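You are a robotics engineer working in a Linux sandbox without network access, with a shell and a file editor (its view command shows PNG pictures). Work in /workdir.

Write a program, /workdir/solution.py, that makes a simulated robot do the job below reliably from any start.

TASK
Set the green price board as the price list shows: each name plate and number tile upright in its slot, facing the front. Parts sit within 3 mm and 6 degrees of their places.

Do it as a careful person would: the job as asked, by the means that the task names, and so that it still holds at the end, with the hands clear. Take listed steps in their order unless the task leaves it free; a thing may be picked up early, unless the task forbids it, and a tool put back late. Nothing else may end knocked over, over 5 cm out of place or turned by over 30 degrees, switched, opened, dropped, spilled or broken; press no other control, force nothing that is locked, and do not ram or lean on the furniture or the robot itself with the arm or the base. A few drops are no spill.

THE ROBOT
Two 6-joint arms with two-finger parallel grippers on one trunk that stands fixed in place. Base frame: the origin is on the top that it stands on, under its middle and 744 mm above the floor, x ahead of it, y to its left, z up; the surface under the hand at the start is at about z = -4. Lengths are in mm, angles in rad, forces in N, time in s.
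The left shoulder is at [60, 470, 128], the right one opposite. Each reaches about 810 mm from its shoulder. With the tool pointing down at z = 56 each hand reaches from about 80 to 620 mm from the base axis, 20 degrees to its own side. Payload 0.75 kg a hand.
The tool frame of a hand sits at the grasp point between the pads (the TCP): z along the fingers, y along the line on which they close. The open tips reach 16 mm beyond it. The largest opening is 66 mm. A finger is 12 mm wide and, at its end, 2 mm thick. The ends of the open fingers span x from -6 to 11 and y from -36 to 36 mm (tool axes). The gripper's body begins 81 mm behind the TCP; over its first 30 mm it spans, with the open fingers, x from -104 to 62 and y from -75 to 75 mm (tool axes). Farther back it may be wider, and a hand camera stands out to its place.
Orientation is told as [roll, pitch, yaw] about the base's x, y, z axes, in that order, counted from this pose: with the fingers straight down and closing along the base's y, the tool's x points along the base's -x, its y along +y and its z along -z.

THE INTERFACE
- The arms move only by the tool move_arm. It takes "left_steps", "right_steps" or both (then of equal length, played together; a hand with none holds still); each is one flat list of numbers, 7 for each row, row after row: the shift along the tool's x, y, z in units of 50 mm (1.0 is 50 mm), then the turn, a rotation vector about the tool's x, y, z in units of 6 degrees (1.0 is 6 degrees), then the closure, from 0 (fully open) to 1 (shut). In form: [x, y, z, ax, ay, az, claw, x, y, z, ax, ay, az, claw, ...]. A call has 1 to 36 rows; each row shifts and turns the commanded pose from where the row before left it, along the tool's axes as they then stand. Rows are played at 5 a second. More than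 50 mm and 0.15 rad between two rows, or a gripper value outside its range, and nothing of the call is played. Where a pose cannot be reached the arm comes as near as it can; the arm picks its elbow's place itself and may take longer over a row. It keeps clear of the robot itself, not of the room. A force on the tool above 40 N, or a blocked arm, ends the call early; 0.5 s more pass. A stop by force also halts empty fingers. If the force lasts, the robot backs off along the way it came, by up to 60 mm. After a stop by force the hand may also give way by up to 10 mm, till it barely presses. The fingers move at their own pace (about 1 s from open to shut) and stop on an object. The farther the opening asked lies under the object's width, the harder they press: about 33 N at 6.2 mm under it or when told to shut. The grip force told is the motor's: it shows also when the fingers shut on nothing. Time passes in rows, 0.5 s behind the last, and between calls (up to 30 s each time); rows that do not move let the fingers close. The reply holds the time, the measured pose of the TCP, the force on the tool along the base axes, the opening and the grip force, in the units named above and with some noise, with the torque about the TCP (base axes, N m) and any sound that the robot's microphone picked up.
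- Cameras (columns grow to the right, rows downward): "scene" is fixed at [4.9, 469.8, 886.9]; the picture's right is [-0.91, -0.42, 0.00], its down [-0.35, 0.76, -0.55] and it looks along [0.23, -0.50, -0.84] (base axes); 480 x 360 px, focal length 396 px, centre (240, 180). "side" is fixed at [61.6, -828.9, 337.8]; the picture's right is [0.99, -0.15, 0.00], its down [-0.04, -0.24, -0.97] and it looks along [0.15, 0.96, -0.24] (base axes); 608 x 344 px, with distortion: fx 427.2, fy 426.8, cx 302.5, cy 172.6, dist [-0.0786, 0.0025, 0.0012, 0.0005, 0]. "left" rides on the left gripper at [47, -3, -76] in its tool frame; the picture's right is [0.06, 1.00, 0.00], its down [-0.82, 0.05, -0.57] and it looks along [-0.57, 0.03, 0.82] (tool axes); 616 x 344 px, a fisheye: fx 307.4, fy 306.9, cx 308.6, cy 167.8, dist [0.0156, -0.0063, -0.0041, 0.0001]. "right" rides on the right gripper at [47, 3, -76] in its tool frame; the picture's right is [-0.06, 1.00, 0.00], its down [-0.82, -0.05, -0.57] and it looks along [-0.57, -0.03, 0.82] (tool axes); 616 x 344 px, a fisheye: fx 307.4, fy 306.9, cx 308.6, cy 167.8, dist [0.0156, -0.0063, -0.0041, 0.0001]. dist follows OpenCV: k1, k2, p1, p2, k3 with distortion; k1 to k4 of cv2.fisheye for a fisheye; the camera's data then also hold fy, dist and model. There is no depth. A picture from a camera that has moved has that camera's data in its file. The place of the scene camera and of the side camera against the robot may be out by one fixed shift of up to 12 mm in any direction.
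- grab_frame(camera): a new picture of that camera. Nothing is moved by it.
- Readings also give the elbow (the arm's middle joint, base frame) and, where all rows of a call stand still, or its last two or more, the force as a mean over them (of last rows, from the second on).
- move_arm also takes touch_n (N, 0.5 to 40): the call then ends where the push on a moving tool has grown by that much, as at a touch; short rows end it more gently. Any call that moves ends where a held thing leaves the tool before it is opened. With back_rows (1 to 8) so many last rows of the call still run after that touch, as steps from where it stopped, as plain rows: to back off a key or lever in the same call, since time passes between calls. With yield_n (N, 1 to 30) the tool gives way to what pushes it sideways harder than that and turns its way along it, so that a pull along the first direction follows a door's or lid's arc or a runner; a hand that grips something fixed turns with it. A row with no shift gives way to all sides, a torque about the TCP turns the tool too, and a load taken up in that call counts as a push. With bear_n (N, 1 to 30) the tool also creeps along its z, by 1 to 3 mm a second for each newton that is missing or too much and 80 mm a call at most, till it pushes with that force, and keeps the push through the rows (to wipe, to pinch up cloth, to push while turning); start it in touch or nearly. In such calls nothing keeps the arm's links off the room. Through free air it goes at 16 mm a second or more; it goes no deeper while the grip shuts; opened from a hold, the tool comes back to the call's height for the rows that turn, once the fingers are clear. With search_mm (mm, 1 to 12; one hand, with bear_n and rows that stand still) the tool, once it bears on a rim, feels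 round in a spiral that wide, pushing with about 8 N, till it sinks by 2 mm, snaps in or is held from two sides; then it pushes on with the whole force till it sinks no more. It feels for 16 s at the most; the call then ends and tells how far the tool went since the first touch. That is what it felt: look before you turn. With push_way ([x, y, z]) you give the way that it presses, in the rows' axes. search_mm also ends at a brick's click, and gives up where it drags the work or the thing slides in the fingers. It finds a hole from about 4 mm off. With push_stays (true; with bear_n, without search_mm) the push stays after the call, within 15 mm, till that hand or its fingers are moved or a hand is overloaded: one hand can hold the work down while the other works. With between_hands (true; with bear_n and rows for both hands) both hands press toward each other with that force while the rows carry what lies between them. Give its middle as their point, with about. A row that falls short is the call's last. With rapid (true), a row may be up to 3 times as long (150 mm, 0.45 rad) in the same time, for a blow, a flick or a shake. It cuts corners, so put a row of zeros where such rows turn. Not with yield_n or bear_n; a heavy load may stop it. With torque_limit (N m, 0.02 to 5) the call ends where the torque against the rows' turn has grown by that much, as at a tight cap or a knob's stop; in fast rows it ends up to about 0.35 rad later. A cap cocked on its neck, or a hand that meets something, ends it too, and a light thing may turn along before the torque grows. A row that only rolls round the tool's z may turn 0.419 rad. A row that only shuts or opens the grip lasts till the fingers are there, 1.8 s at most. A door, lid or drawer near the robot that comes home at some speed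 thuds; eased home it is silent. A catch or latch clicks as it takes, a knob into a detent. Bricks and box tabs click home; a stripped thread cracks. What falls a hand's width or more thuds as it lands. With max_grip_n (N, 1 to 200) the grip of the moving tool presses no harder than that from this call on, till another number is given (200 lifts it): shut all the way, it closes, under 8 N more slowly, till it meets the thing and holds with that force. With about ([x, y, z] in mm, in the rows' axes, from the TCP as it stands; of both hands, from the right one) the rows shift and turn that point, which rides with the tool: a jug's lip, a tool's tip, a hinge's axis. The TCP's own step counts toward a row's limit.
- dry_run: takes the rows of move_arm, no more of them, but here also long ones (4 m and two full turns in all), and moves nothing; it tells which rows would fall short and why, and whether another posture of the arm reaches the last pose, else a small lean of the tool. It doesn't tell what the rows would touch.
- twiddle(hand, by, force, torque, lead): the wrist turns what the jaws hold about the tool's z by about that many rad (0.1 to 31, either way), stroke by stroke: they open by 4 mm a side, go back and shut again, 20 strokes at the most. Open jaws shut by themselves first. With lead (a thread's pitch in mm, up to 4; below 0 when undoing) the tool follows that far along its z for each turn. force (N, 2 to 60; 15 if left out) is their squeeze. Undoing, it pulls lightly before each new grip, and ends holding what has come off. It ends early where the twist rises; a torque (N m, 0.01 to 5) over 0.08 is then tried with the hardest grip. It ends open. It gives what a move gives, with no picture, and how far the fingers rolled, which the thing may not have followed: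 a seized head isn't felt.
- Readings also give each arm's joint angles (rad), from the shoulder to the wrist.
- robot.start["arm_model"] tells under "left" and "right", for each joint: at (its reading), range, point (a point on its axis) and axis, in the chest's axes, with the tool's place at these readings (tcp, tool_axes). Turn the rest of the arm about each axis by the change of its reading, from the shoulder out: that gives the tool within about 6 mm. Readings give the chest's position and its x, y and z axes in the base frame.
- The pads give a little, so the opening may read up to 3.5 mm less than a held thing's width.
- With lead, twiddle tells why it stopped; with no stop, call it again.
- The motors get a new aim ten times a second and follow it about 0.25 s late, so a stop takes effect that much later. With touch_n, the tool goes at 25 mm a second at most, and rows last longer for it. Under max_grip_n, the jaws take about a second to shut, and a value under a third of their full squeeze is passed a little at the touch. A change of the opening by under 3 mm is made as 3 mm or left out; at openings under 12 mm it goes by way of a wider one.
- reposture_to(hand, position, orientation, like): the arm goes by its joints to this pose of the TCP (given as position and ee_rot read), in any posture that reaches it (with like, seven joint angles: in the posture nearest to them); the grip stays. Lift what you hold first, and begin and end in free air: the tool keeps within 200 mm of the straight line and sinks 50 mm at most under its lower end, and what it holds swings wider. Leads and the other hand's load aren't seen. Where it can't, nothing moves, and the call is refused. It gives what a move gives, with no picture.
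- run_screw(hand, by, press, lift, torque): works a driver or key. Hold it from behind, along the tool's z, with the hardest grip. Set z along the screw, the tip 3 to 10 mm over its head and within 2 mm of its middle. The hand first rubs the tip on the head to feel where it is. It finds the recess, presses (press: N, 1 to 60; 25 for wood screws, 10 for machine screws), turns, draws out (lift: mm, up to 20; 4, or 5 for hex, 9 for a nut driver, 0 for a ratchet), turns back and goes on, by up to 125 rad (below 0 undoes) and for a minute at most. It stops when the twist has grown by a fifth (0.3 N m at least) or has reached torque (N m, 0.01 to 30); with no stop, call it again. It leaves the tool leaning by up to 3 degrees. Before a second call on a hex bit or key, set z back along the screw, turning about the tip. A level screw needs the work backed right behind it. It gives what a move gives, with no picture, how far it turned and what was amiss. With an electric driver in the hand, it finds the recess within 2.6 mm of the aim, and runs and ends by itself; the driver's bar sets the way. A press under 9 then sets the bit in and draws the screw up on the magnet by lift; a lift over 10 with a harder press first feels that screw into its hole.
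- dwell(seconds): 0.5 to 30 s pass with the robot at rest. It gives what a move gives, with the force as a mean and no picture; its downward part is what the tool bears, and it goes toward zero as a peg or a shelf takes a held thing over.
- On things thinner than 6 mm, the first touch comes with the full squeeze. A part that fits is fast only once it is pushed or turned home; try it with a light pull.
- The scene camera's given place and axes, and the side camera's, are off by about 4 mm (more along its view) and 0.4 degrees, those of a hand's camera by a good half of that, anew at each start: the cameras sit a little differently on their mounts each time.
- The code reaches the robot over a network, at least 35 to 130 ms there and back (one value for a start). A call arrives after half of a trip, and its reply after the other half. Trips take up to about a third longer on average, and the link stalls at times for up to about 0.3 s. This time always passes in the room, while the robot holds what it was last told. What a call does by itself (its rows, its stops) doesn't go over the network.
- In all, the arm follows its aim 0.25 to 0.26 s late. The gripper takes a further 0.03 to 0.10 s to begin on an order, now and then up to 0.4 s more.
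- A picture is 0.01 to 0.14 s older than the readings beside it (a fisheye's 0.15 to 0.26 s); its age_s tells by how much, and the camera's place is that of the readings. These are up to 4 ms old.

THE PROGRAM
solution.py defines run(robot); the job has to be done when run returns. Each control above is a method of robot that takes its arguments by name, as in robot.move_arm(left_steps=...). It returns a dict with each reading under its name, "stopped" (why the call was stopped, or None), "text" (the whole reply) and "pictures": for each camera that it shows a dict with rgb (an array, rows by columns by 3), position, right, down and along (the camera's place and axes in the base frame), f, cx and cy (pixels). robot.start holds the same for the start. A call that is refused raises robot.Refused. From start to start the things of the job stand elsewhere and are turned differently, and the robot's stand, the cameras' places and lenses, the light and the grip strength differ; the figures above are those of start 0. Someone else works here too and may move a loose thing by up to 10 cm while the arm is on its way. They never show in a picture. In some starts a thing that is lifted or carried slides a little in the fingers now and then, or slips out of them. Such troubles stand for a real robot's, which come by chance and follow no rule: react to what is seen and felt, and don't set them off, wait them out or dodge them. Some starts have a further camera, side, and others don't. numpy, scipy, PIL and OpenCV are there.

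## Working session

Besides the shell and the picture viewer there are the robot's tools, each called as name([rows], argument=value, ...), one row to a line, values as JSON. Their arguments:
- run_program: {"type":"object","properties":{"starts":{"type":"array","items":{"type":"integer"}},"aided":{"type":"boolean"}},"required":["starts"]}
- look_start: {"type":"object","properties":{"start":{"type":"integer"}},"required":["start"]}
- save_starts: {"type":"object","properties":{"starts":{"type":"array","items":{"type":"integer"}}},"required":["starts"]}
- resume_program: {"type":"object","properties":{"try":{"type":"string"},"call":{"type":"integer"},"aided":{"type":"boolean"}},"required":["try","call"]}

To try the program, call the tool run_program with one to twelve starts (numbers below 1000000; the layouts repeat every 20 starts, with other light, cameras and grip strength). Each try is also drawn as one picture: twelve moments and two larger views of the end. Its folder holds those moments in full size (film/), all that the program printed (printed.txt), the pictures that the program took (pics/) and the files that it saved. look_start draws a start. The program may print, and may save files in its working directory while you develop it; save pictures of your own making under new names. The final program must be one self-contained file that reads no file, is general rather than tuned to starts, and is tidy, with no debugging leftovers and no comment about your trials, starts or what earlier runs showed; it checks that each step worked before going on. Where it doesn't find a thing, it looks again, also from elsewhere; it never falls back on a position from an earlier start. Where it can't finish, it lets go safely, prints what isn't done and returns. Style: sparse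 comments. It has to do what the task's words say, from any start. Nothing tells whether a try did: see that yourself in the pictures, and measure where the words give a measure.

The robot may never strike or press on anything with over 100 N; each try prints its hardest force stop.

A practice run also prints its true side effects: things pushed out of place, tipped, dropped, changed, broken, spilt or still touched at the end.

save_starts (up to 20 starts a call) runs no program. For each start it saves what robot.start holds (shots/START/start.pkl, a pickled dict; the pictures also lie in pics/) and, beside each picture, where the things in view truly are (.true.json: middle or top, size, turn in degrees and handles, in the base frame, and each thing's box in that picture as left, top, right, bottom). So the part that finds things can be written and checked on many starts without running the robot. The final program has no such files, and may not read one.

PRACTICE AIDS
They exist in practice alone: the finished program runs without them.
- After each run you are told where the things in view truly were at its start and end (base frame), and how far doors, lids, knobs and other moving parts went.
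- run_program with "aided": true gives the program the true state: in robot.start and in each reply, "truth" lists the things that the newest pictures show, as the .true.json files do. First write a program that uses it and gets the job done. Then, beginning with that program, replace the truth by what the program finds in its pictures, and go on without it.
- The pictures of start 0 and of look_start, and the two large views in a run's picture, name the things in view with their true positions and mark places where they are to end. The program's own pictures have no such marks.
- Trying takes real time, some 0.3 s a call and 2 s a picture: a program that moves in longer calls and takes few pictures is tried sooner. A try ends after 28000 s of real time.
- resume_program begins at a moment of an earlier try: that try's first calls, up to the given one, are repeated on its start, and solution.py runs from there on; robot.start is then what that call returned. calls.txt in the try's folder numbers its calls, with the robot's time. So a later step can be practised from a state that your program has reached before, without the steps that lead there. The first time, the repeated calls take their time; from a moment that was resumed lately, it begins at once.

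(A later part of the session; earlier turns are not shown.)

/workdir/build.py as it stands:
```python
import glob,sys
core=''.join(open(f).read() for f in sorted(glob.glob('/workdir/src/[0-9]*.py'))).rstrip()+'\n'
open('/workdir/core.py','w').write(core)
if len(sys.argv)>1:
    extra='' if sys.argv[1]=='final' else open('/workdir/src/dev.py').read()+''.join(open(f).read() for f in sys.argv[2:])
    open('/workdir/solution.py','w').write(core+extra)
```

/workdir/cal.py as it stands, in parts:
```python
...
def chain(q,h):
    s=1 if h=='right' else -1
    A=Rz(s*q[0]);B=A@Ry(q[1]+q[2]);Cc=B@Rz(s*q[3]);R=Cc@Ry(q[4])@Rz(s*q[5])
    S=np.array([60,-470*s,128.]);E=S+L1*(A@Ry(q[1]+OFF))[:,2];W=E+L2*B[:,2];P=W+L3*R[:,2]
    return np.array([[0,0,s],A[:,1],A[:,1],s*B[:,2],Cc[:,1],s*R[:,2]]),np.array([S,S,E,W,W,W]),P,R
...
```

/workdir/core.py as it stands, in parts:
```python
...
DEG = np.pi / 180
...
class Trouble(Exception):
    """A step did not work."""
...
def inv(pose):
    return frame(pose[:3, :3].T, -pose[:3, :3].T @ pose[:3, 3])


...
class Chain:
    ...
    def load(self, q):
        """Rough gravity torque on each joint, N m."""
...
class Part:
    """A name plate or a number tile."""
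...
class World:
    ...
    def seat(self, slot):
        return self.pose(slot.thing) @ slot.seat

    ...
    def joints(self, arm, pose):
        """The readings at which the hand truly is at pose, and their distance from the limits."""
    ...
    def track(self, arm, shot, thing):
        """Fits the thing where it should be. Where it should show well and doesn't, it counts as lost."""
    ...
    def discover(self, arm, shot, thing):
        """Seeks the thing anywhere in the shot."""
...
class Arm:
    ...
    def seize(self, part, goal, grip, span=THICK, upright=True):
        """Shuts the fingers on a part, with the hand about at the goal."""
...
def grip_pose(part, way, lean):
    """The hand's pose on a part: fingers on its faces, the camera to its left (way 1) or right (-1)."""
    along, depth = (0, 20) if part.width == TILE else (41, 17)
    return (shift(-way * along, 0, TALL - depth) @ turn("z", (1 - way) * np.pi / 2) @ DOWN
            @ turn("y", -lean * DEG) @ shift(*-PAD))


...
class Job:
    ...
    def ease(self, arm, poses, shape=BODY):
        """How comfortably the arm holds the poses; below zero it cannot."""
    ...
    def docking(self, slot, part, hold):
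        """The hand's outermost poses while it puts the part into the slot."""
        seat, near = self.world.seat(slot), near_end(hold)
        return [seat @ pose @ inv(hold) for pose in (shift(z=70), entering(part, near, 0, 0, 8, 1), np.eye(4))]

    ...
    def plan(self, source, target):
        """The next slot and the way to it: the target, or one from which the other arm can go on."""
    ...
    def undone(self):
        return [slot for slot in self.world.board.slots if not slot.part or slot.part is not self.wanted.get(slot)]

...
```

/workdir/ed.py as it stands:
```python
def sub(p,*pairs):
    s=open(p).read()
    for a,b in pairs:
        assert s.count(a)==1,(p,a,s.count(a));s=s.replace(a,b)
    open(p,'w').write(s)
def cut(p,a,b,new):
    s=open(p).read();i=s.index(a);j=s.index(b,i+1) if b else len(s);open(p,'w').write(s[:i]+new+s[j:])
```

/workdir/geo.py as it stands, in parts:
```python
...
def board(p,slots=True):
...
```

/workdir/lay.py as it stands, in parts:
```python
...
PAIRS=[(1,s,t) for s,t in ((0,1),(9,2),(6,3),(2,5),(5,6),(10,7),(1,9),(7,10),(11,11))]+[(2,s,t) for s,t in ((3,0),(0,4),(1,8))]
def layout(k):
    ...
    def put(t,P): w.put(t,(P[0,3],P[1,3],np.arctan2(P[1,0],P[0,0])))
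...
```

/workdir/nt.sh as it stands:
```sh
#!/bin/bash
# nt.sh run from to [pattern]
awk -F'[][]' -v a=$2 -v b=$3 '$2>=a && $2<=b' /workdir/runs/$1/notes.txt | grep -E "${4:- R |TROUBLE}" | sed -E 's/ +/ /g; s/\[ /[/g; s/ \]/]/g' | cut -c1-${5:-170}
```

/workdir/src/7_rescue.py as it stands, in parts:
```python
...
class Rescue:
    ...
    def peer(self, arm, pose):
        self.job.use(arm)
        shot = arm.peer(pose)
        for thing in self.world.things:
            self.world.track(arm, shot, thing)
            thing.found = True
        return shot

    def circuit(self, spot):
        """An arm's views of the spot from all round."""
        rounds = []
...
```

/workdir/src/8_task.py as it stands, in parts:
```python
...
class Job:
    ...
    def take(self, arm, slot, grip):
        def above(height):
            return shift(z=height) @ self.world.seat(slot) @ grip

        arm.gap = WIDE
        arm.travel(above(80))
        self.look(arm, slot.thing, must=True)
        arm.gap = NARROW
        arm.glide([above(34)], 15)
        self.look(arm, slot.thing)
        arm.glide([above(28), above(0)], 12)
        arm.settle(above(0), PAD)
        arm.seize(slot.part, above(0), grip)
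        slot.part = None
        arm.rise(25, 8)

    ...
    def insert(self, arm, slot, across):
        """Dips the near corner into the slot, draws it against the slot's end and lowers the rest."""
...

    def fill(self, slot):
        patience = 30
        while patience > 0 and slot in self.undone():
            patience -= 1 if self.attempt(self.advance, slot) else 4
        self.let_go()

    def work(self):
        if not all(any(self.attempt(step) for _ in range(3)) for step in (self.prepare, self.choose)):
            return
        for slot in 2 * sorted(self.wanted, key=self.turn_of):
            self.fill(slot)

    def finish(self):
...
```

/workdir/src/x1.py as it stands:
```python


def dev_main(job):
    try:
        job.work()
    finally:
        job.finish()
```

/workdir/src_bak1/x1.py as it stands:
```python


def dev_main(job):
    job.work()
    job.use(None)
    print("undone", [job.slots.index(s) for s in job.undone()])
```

```bash
cd /workdir && cat > /tmp/e.py <<'EOF'
import sys; sys.path.insert(0,'/workdir')
from ed import *
sub('src/7_rescue.py',
('''            self.world.track(arm, shot, thing)
            thing.found = True
''','''            self.world.track(arm, shot, thing)
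            # The part may hide what it lies on, so a thing counts as moved only if it shows elsewhere.
            if not thing.found and self.world.discover(arm, shot, thing):
                raise Trouble(f"the {thing.name} has moved")
            thing.found = True
'''))
sub('src/8_task.py',
('''    def fill(self, slot):
        patience = 30
        while''','''    def fill(self, slot, patience=30):
        while'''),
('''        for slot in 2 * sorted(self.wanted, key=self.turn_of):
            self.fill(slot)
''','''        for patience, slot in itertools.product((36, 16), sorted(self.wanted, key=self.turn_of)):
            self.fill(slot, patience)
'''))
EOF
python3 /tmp/e.py; ./nt.sh 025_start66 135 245; ./nt.sh 025_start66 420 490;  ./nt.sh 024_start45 285 320 " R |TROUBLE|edge_on"
```

```text
[137] seize R right o4.8 True pad [0.6 -0. 31.2] F[-1.7 -0.7 0.9]
[139] attempt TROUBLE advance [5] it slipped from the fingers
[147] R locate 1.7 [321.4 -303.9 33.8] tilt 89 yaw -23 up[1. -0. 0.] true number one t [-0.4 2.9 0.2] tilt 90 yaw 17.0
[147] way_round R [0.4 -1.7 -0.1 -1.8] True
[147] picks R 59 right span 6.0 upright False pad [-9. 0. 8.] z [-0. 0. -1.] gap 17.0
[172] creep R miss [-1. -0.8 -0.2] F[0. 0.7 1.6]
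[173] seize R right o4.8 False pad [-9. 0. 8.6] F[-0.5 0.6 1.8]
[176] attempt TROUBLE advance [5] it slipped from the fingers
[184] R locate 8.4 [322.8 -190.1 1.5] tilt 90 yaw 124 up[-0. -1. -0.] true number one t [-1.8 2.1 0.5] tilt 90 yaw 124.0
[184] way_round R [0. -3.9 -0. -3.8] False
[184] R MOVED tile holder 47 
[193] R locate 18.6 [322.8 -190.1 1.3] tilt 90 yaw 124 up[-0. 1. 0.] true number one t [-1.8 2.1 0.7] tilt 90 yaw 124.0
[193] way_round R [0. -7.7 -0. -7.7] True
[193] picks R 71 right span 34.0 upright False pad [0. 0. 26.] z [0. -0. -1.] gap 45.0
[204] creep R miss [1. 0. -4.5] F[-2.6 -0.1 12.6]
[205] seize R right o32.6 False pad [0. 4.2 25.6] F[-2.8 2.6 14.1]
[211] way_round R [1.1 -7.7 -0. -7.7] True
[211] sight R off [1.6 -0.8 0.9 0.7 0.1 2.] [320.9 1.5 310.1] tilt 52 yaw -161 up[0.7 0.4 0.6] true number one t [-0.9 1.5 -0.1] tilt 52 yaw -162.0
[215] seize R left o4.8 True pad [0.1 0. 32.] F[-2.4 2.5 0.2]
[238] attempt TROUBLE advance [5] it is not seated
[425] seize R left o4.8 True pad [-40.9 0. 33.8] F[0.4 -1.4 4.5]
[427] attempt TROUBLE advance [4] it slipped from the fingers
[435] R locate 1.7 [221.7 268.5 37.7] tilt 175 yaw 130 up[0.1 -0. -1.] true avocado name [-2.7 1.5 -0.7] tilt 5 yaw -50.0
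[435] way_round R [1.2 -1.6 -1.8 -1.6] False
[435] picks R 191 left span 6.0 upright True pad [-41. 0. 35.] z [0. -0. -1.] gap 17.0
[457] creep R miss [-1.3 1.9 -1.4] F[2.2 -1. 1.9]
[458] seize R left o4.8 True pad [-39.2 0. 36.2] F[1.3 -1.1 2.2]
[475] attempt TROUBLE advance [4] it is not seated
[483] R locate 1.1 [400.8 92.2 70.] tilt 1 yaw 92 up[0. -0. 1.] true avocado name [-2.8 2.8 -1.] tilt 0 yaw -88.0
[483] way_round R [1. 0.4 -0.8 -0.8] False
[490] seize R left o4.8 True pad [-41.7 0. 35.3] F[-0.5 -1.2 2.6]
[290] seize R left o4.9 True pad [-41.2 0. 35.1] F[2.9 -1.3 0.7]
[295] edge_on True [-1. -3.1] 3.9 MOVED True
[306] edge_on False [-0.5 0.] -0.1 False
[306] attempt TROUBLE advance [0] it is not seated
[314] R locate 0.4 [258.7 99. 34.9] tilt 179 yaw 85 up[-0. -0. -1.] true kiwi name pl [4.3 -2. -0.9] tilt 0 yaw -95.0
[314] way_round R [1. -0.2 -0.7 -0.8] False
```

```bash
cd /workdir && cat > /tmp/e.py <<'EOF'
import sys; sys.path.insert(0,'/workdir')
from ed import *
sub('src/8_task.py',
('''        arm.seize(slot.part, above(0), grip)
        slot.part = None
''','''        part, slot.part = slot.part, None
        part.spot = self.world.seat(slot)[:3, 3]
        arm.seize(part, above(0), grip)
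        part.spot = None
'''))
EOF
python3 /tmp/e.py; python3 build.py; cat lay.py; python3 - <<'EOF'
import json,glob
for k in range(20):
    T={}
    for f in glob.glob(f'/workdir/shots/{k}/pics/*.true.json'):
        d=json.load(open(f))
        for t in (d if isinstance(d,list) else d.get('things',[])): T[t['name']]=t
    print(k,' | '.join(f"{n[:7]} {T[n]['centre'][0]:.0f} {T[n]['centre'][1]:.0f} {T[n]['yaw']:.0f}" if n in T else n[:7]+' ?' for n in ('price board','tile holder','plate holder','price list')))
EOF
```

```text
from rp import *
import json
NAMES='zero zero one two three four five five six seven eight nine'.split()
PAIRS=[(1,s,t) for s,t in ((0,1),(9,2),(6,3),(2,5),(5,6),(10,7),(1,9),(7,10),(11,11))]+[(2,s,t) for s,t in ((3,0),(0,4),(1,8))]
def layout(k):
    r=R();r.start=pickle.load(open(f'shots/{k}/start.pkl','rb'));job=Job(r);w=job.world;tr={}
    for f in glob.glob(f'shots/{k}/pics/*.true.json'):
        for t in json.load(open(f))['things']: tr[t['name']]=t
    def put(t,P): w.put(t,(P[0,3],P[1,3],np.arctan2(P[1,0],P[0,0])))
    put(w.board,tpose(tr['price board']));put(w.sheet,tpose(tr['price list']) if 'price list' in tr else shift(tr['price board']['centre'][0]+240)@turn('z',-1.57))
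    w.state[60]=tr['price board']['foot_top_z'][0]
    for i,n in enumerate(NAMES):
        if n not in('zero','five') and f'number {n} tile' in tr: put(w.tiles,tpose(tr[f'number {n} tile'])@inv(w.tiles.slots[i].seat))
    for i,n in enumerate('avocado lime lemon kiwi'.split()):
        if f'{n} name plate' in tr: put(w.plates,tpose(tr[f'{n} name plate'])@inv(w.plates.slots[i].seat))
    return job
if __name__=='__main__':
  for k in range(20):
    job=layout(k);w=job.world;o=[]
    for h,s,t in PAIRS:
        P=job.plans(w.things[h].slots[s].part,w.things[h].slots[s],w.board.slots[t])
        if P:
            _,a,g,poses=P[0];n=near_end(inv(g));o.append(f"{a.side[0]}{n:+.0f}/{-n*np.arcsin(g[0,2])/DEG:.0f}/{job.ease(a,poses):.2f}".replace('0.','.'))
        else: o.append('NONE')
    print(k,' '.join(o))
0 price b 312 19 -99 | tile ho ? | plate h ? | price l 525 81 -96
1 price b 268 47 -109 | tile ho ? | plate h ? | price l 512 -39 -95
2 price b 306 15 -105 | tile ho ? | plate h ? | price l ?
3 price b 261 46 -87 | tile ho ? | plate h ? | price l 527 115 -92
4 price b 280 62 -75 | tile ho ? | plate h ? | price l 538 88 -96
5 price b 305 6 -95 | tile ho 380 -339 -75 | plate h ? | price l ?
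6 price b 401 8 -88 | tile ho 370 -326 -71 | plate h ? | price l ?
7 price b 290 75 -86 | tile ho 284 -226 -89 | plate h ? | price l ?
8 price b 307 -20 -90 | tile ho 307 -357 -115 | plate h ? | price l ?
9 price b 246 67 -78 | tile ho 311 -227 -84 | plate h ? | price l ?
10 price b 311 38 -92 | tile ho ? | plate h ? | price l 575 88 -101
11 price b 345 79 -53 | tile ho 328 -246 -71 | plate h ? | price l ?
12 price b 366 72 -79 | tile ho ? | plate h ? | price l ?
13 price b 324 28 -89 | tile ho ? | plate h ? | price l 577 -18 -88
14 price b 303 13 -100 | tile ho ? | plate h ? | price l ?
15 price b 304 65 93 | tile ho ? | plate h ? | price l 498 42 -89
16 price b 313 82 -94 | tile ho ? | plate h ? | price l 534 21 -86
17 price b 291 41 -82 | tile ho ? | plate h ? | price l 530 101 -86
18 price b 370 57 -85 | tile ho 265 -295 -88 | plate h ? | price l ?
19 price b 348 34 -107 | tile ho 299 -288 -104 | plate h ? | price l ?
```

```bash
cd /workdir && cat > rl.py <<'EOF'
"""random layouts: planning only"""
from lay import *
def sample(rng,job,mode):
    w=job.world;U=rng.uniform
    while True:
        b=(U(240,410),U(-30,90),{0:U(-112,-68),1:-90+rng.choice([-1,1])*U(22,45),2:90+U(-20,20)}[mode]*DEG)
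        t=(U(145,390),U(-370,-215),U(-120,-60)*DEG);p=(U(200,430),U(240,420),U(-130,-48)*DEG)
        s=(max(500,b[0]+U(195,290)),U(-50,125),U(-103,-74)*DEG)
        for th,pl in zip(w.things+[w.sheet],(b,t,p,s)): w.put(th,pl)
        R_=[((pl[0],pl[1]),(sx+15,sy+15),pl[2]/DEG) for pl,(sx,sy) in zip((b,t,p,s),((324,150),(194,138),(156,184),(420,200)))]+[((60,y),(170,170),0) for y in(-470,470)]
        if not any(cv2.rotatedRectangleIntersection(a,c)[0] for a,c in itertools.combinations(R_,2)): return b,t,p,s
if __name__=='__main__':
  mode=int(sys.argv[1])
  for seed in range(int(sys.argv[2]),int(sys.argv[3])):
    job=layout(0);w=job.world;pl=sample(np.random.default_rng(seed),job,mode);job.reaches=lambda *a:True
    job.wanted={w.board.slots[t]:w.things[h].slots[s].part for h,s,t in PAIRS};o=[];bad=0
    for rnd,slot in itertools.product((0,1),sorted(job.wanted,key=job.turn_of)):
        for _ in range(4):
            src=next(s for s in job.slots if s.part is job.wanted[slot])
            if src is slot: break
            try: stop,plan=job.plan(src,slot)
            except Trouble: o.append(f'{job.slots.index(slot)}:NONE');break
            stop.part,src.part=src.part,None
            if stop is not slot or plan.merit<-0.2: o.append(f'{job.slots.index(slot)}:{job.slots.index(stop)}/{plan.merit:.1f}')
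    if o: print(seed,'FAIL' if job.undone() else 'ok',[(round(x),round(y),round(a/DEG)) for x,y,a in pl] if job.undone() else '',' '.join(o) if job.undone() else len(o),flush=True)
EOF
export OMP_NUM_THREADS=1; (timeout 550 python3 rl.py 0 0 50 > /tmp/a.txt &  (timeout 270 python3 rl.py 1 0 16 > /tmp/b.txt; timeout 270 python3 rl.py 2 0 10 > /tmp/c.txt); wait); tail -n 40 /tmp/a.txt /tmp/b.txt /tmp/c.txt
```

```text
==> /tmp/a.txt <==
4 ok  3
18 ok  1
43 ok  1

==> /tmp/b.txt <==
1 FAIL [(405, 32, -130), (370, -364, -88), (306, 251, -77), (681, 54, -95)] 8:NONE 8:NONE
2 ok  2
4 ok  1
5 FAIL [(376, 31, -63), (374, -357, -69), (285, 411, -97), (660, 47, -96)] 9:13/0.1 10:12/-0.2 11:NONE 11:NONE
6 ok  1
7 FAIL [(353, -14, -46), (285, -347, -108), (413, 339, -115), (632, 62, -86)] 9:13/0.4 10:15/0.1 11:NONE 11:NONE
9 ok  3
10 ok  1
12 FAIL [(401, -20, -58), (296, -302, -103), (411, 387, -122), (635, 84, -78)] 9:15/-0.0 10:NONE 11:NONE 10:NONE 11:NONE
14 ok  2
15 ok  3

==> /tmp/c.txt <==
0 ok  8
1 ok  1
2 ok  9
3 ok  8
4 ok  3
5 ok  7
6 ok  3
7 ok  3
8 ok  3
9 ok  6
```

```bash
cd /workdir && cat > /tmp/w.py <<'EOF'
import sys; sys.path.insert(0,'/workdir')
from rl import *
for seed,k in((1,8),(5,11),(7,11),(12,10)):
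    job=layout(0);w=job.world;pl=sample(np.random.default_rng(seed),job,1);slot=w.board.slots[k];part=Part(slot.width)
    print(seed,w.seat(slot)[:3,3])
    for arm in job.arms:
        for way in(1,-1):
            o=[]
            for lean in(-48,-36,-24,-12,0,12,24,36,48):
                P=job.docking(slot,part,inv(grip_pose(part,way,lean)));Q=np.array([w.joints(arm,p)[0] for p in P]);lim=arm.chain.limits
                le=np.minimum(Q-lim[:,0],lim[:,1]-Q).min(0)
                o.append(f"{job.ease(arm,P):.2f}/j{le.argmin()}:{le.min():.2f}".replace('0.','.'))
            print(' ',arm.side[0],way,' '.join(o))
print(lim.T)
EOF
python3 /tmp/w.py
```

```text
1 [498.39  65.89  72.  ]
  l 1 -.20/j2:-.12 -.20/j2:-.12 -.20/j2:-.12 -.20/j2:-.12 -.20/j2:-.12 -.20/j2:-.12 -.20/j2:-.12 -.20/j2:-.12 -.20/j2:-.12
  l -1 -.20/j2:-.12 -.20/j2:-.12 -.20/j2:-.12 -.20/j2:-.12 -.20/j2:-.12 -.20/j2:-.12 -.20/j2:-.12 -.20/j2:-.12 -.20/j2:-.12
  r 1 -.15/j5:-.07 -.20/j2:-.12 -.20/j2:-.12 -.20/j2:-.12 -.20/j2:-.12 -.20/j2:-.12 -.20/j2:-.12 -.33/j4:-.25 -.50/j4:-.42
  r -1 -.52/j4:-.44 -.35/j4:-.27 -.20/j2:-.12 -.20/j2:-.12 -.20/j2:-.12 -.20/j2:-.12 -.20/j2:-.12 .25/j2:.52 -.15/j4:.23
5 [479.33 -59.72  72.  ]
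  l 1 -.49/j4:-.41 -.33/j4:-.25 -.20/j2:-.12 -.20/j2:-.12 -.20/j2:-.12 -.20/j2:-.12 -.20/j2:-.12 .10/j2:.18 .18/j4:.26
  l -1 -.71/j5:.28 -.12/j5:.16 -.20/j2:-.12 -.20/j2:-.12 -.20/j2:-.12 -.20/j2:-.12 -.20/j2:-.12 -.35/j4:-.27 -.51/j4:-.43
  r 1 -1.16/j2:.33 -.59/j2:.11 -.20/j2:-.12 -.20/j2:-.12 -.20/j2:-.12 -.20/j2:-.12 -.20/j2:-.12 -.20/j2:-.12 -.20/j2:-.12
  r -1 -.20/j2:-.12 -.20/j2:-.12 -.20/j2:-.12 -.20/j2:-.12 -.20/j2:-.12 -.20/j2:-.12 -.20/j2:-.12 -.04/j2:.04 .10/j2:.30
7 [477.19 -72.13  72.  ]
  l 1 -.50/j4:-.42 -.33/j4:-.25 -.20/j2:-.12 -.20/j2:-.12 -.20/j2:-.12 -.20/j2:-.12 -.20/j2:-.12 -.12/j2:-.04 .14/j4:.22
  l -1 -.71/j5:.12 -.12/j5:.05 -.20/j2:-.12 -.20/j2:-.12 -.20/j2:-.12 -.20/j2:-.12 -.20/j2:-.12 -.35/j4:-.27 -.52/j4:-.44
  r 1 -.20/j2:-.12 -.20/j2:-.12 -.20/j2:-.12 -.20/j2:-.12 -.20/j2:-.12 -.20/j2:-.12 -.20/j2:-.12 -.20/j2:-.12 -.20/j2:-.12
  r -1 -.20/j2:-.12 -.20/j2:-.12 -.20/j2:-.12 -.20/j2:-.12 -.20/j2:-.12 -.20/j2:-.12 -.20/j2:-.12 -.20/j2:-.12 -.20/j2:-.12
12 [489.61 -66.13  72.  ]
  l 1 -.50/j4:-.42 -.33/j4:-.25 -.20/j2:-.12 -.20/j2:-.12 -.20/j2:-.12 -.20/j2:-.12 -.20/j2:-.12 -.20/j2:-.12 -.22/j4:.23
  l -1 -.11/j5:.12 -.16/j2:-.08 -.20/j2:-.12 -.20/j2:-.12 -.20/j2:-.12 -.20/j2:-.12 -.20/j2:-.12 -.35/j4:-.27 -.52/j4:-.44
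  r 1 -.20/j2:-.12 -.20/j2:-.12 -.20/j2:-.12 -.20/j2:-.12 -.20/j2:-.12 -.20/j2:-.12 -.20/j2:-.12 -.20/j2:-.12 -.20/j2:-.12
  r -1 -.20/j2:-.12 -.20/j2:-.12 -.20/j2:-.12 -.20/j2:-.12 -.20/j2:-.12 -.20/j2:-.12 -.20/j2:-.12 -.20/j2:-.12 -.20/j2:-.12
[[-3.05 -1.82  0.32 -3.05  0.12 -3.05]
 [ 3.05  1.22  3.11  3.05  2.2   3.05]]
```

```bash
cd /workdir && python3 build.py dev src/x1.py
```

```text
(no output)
```

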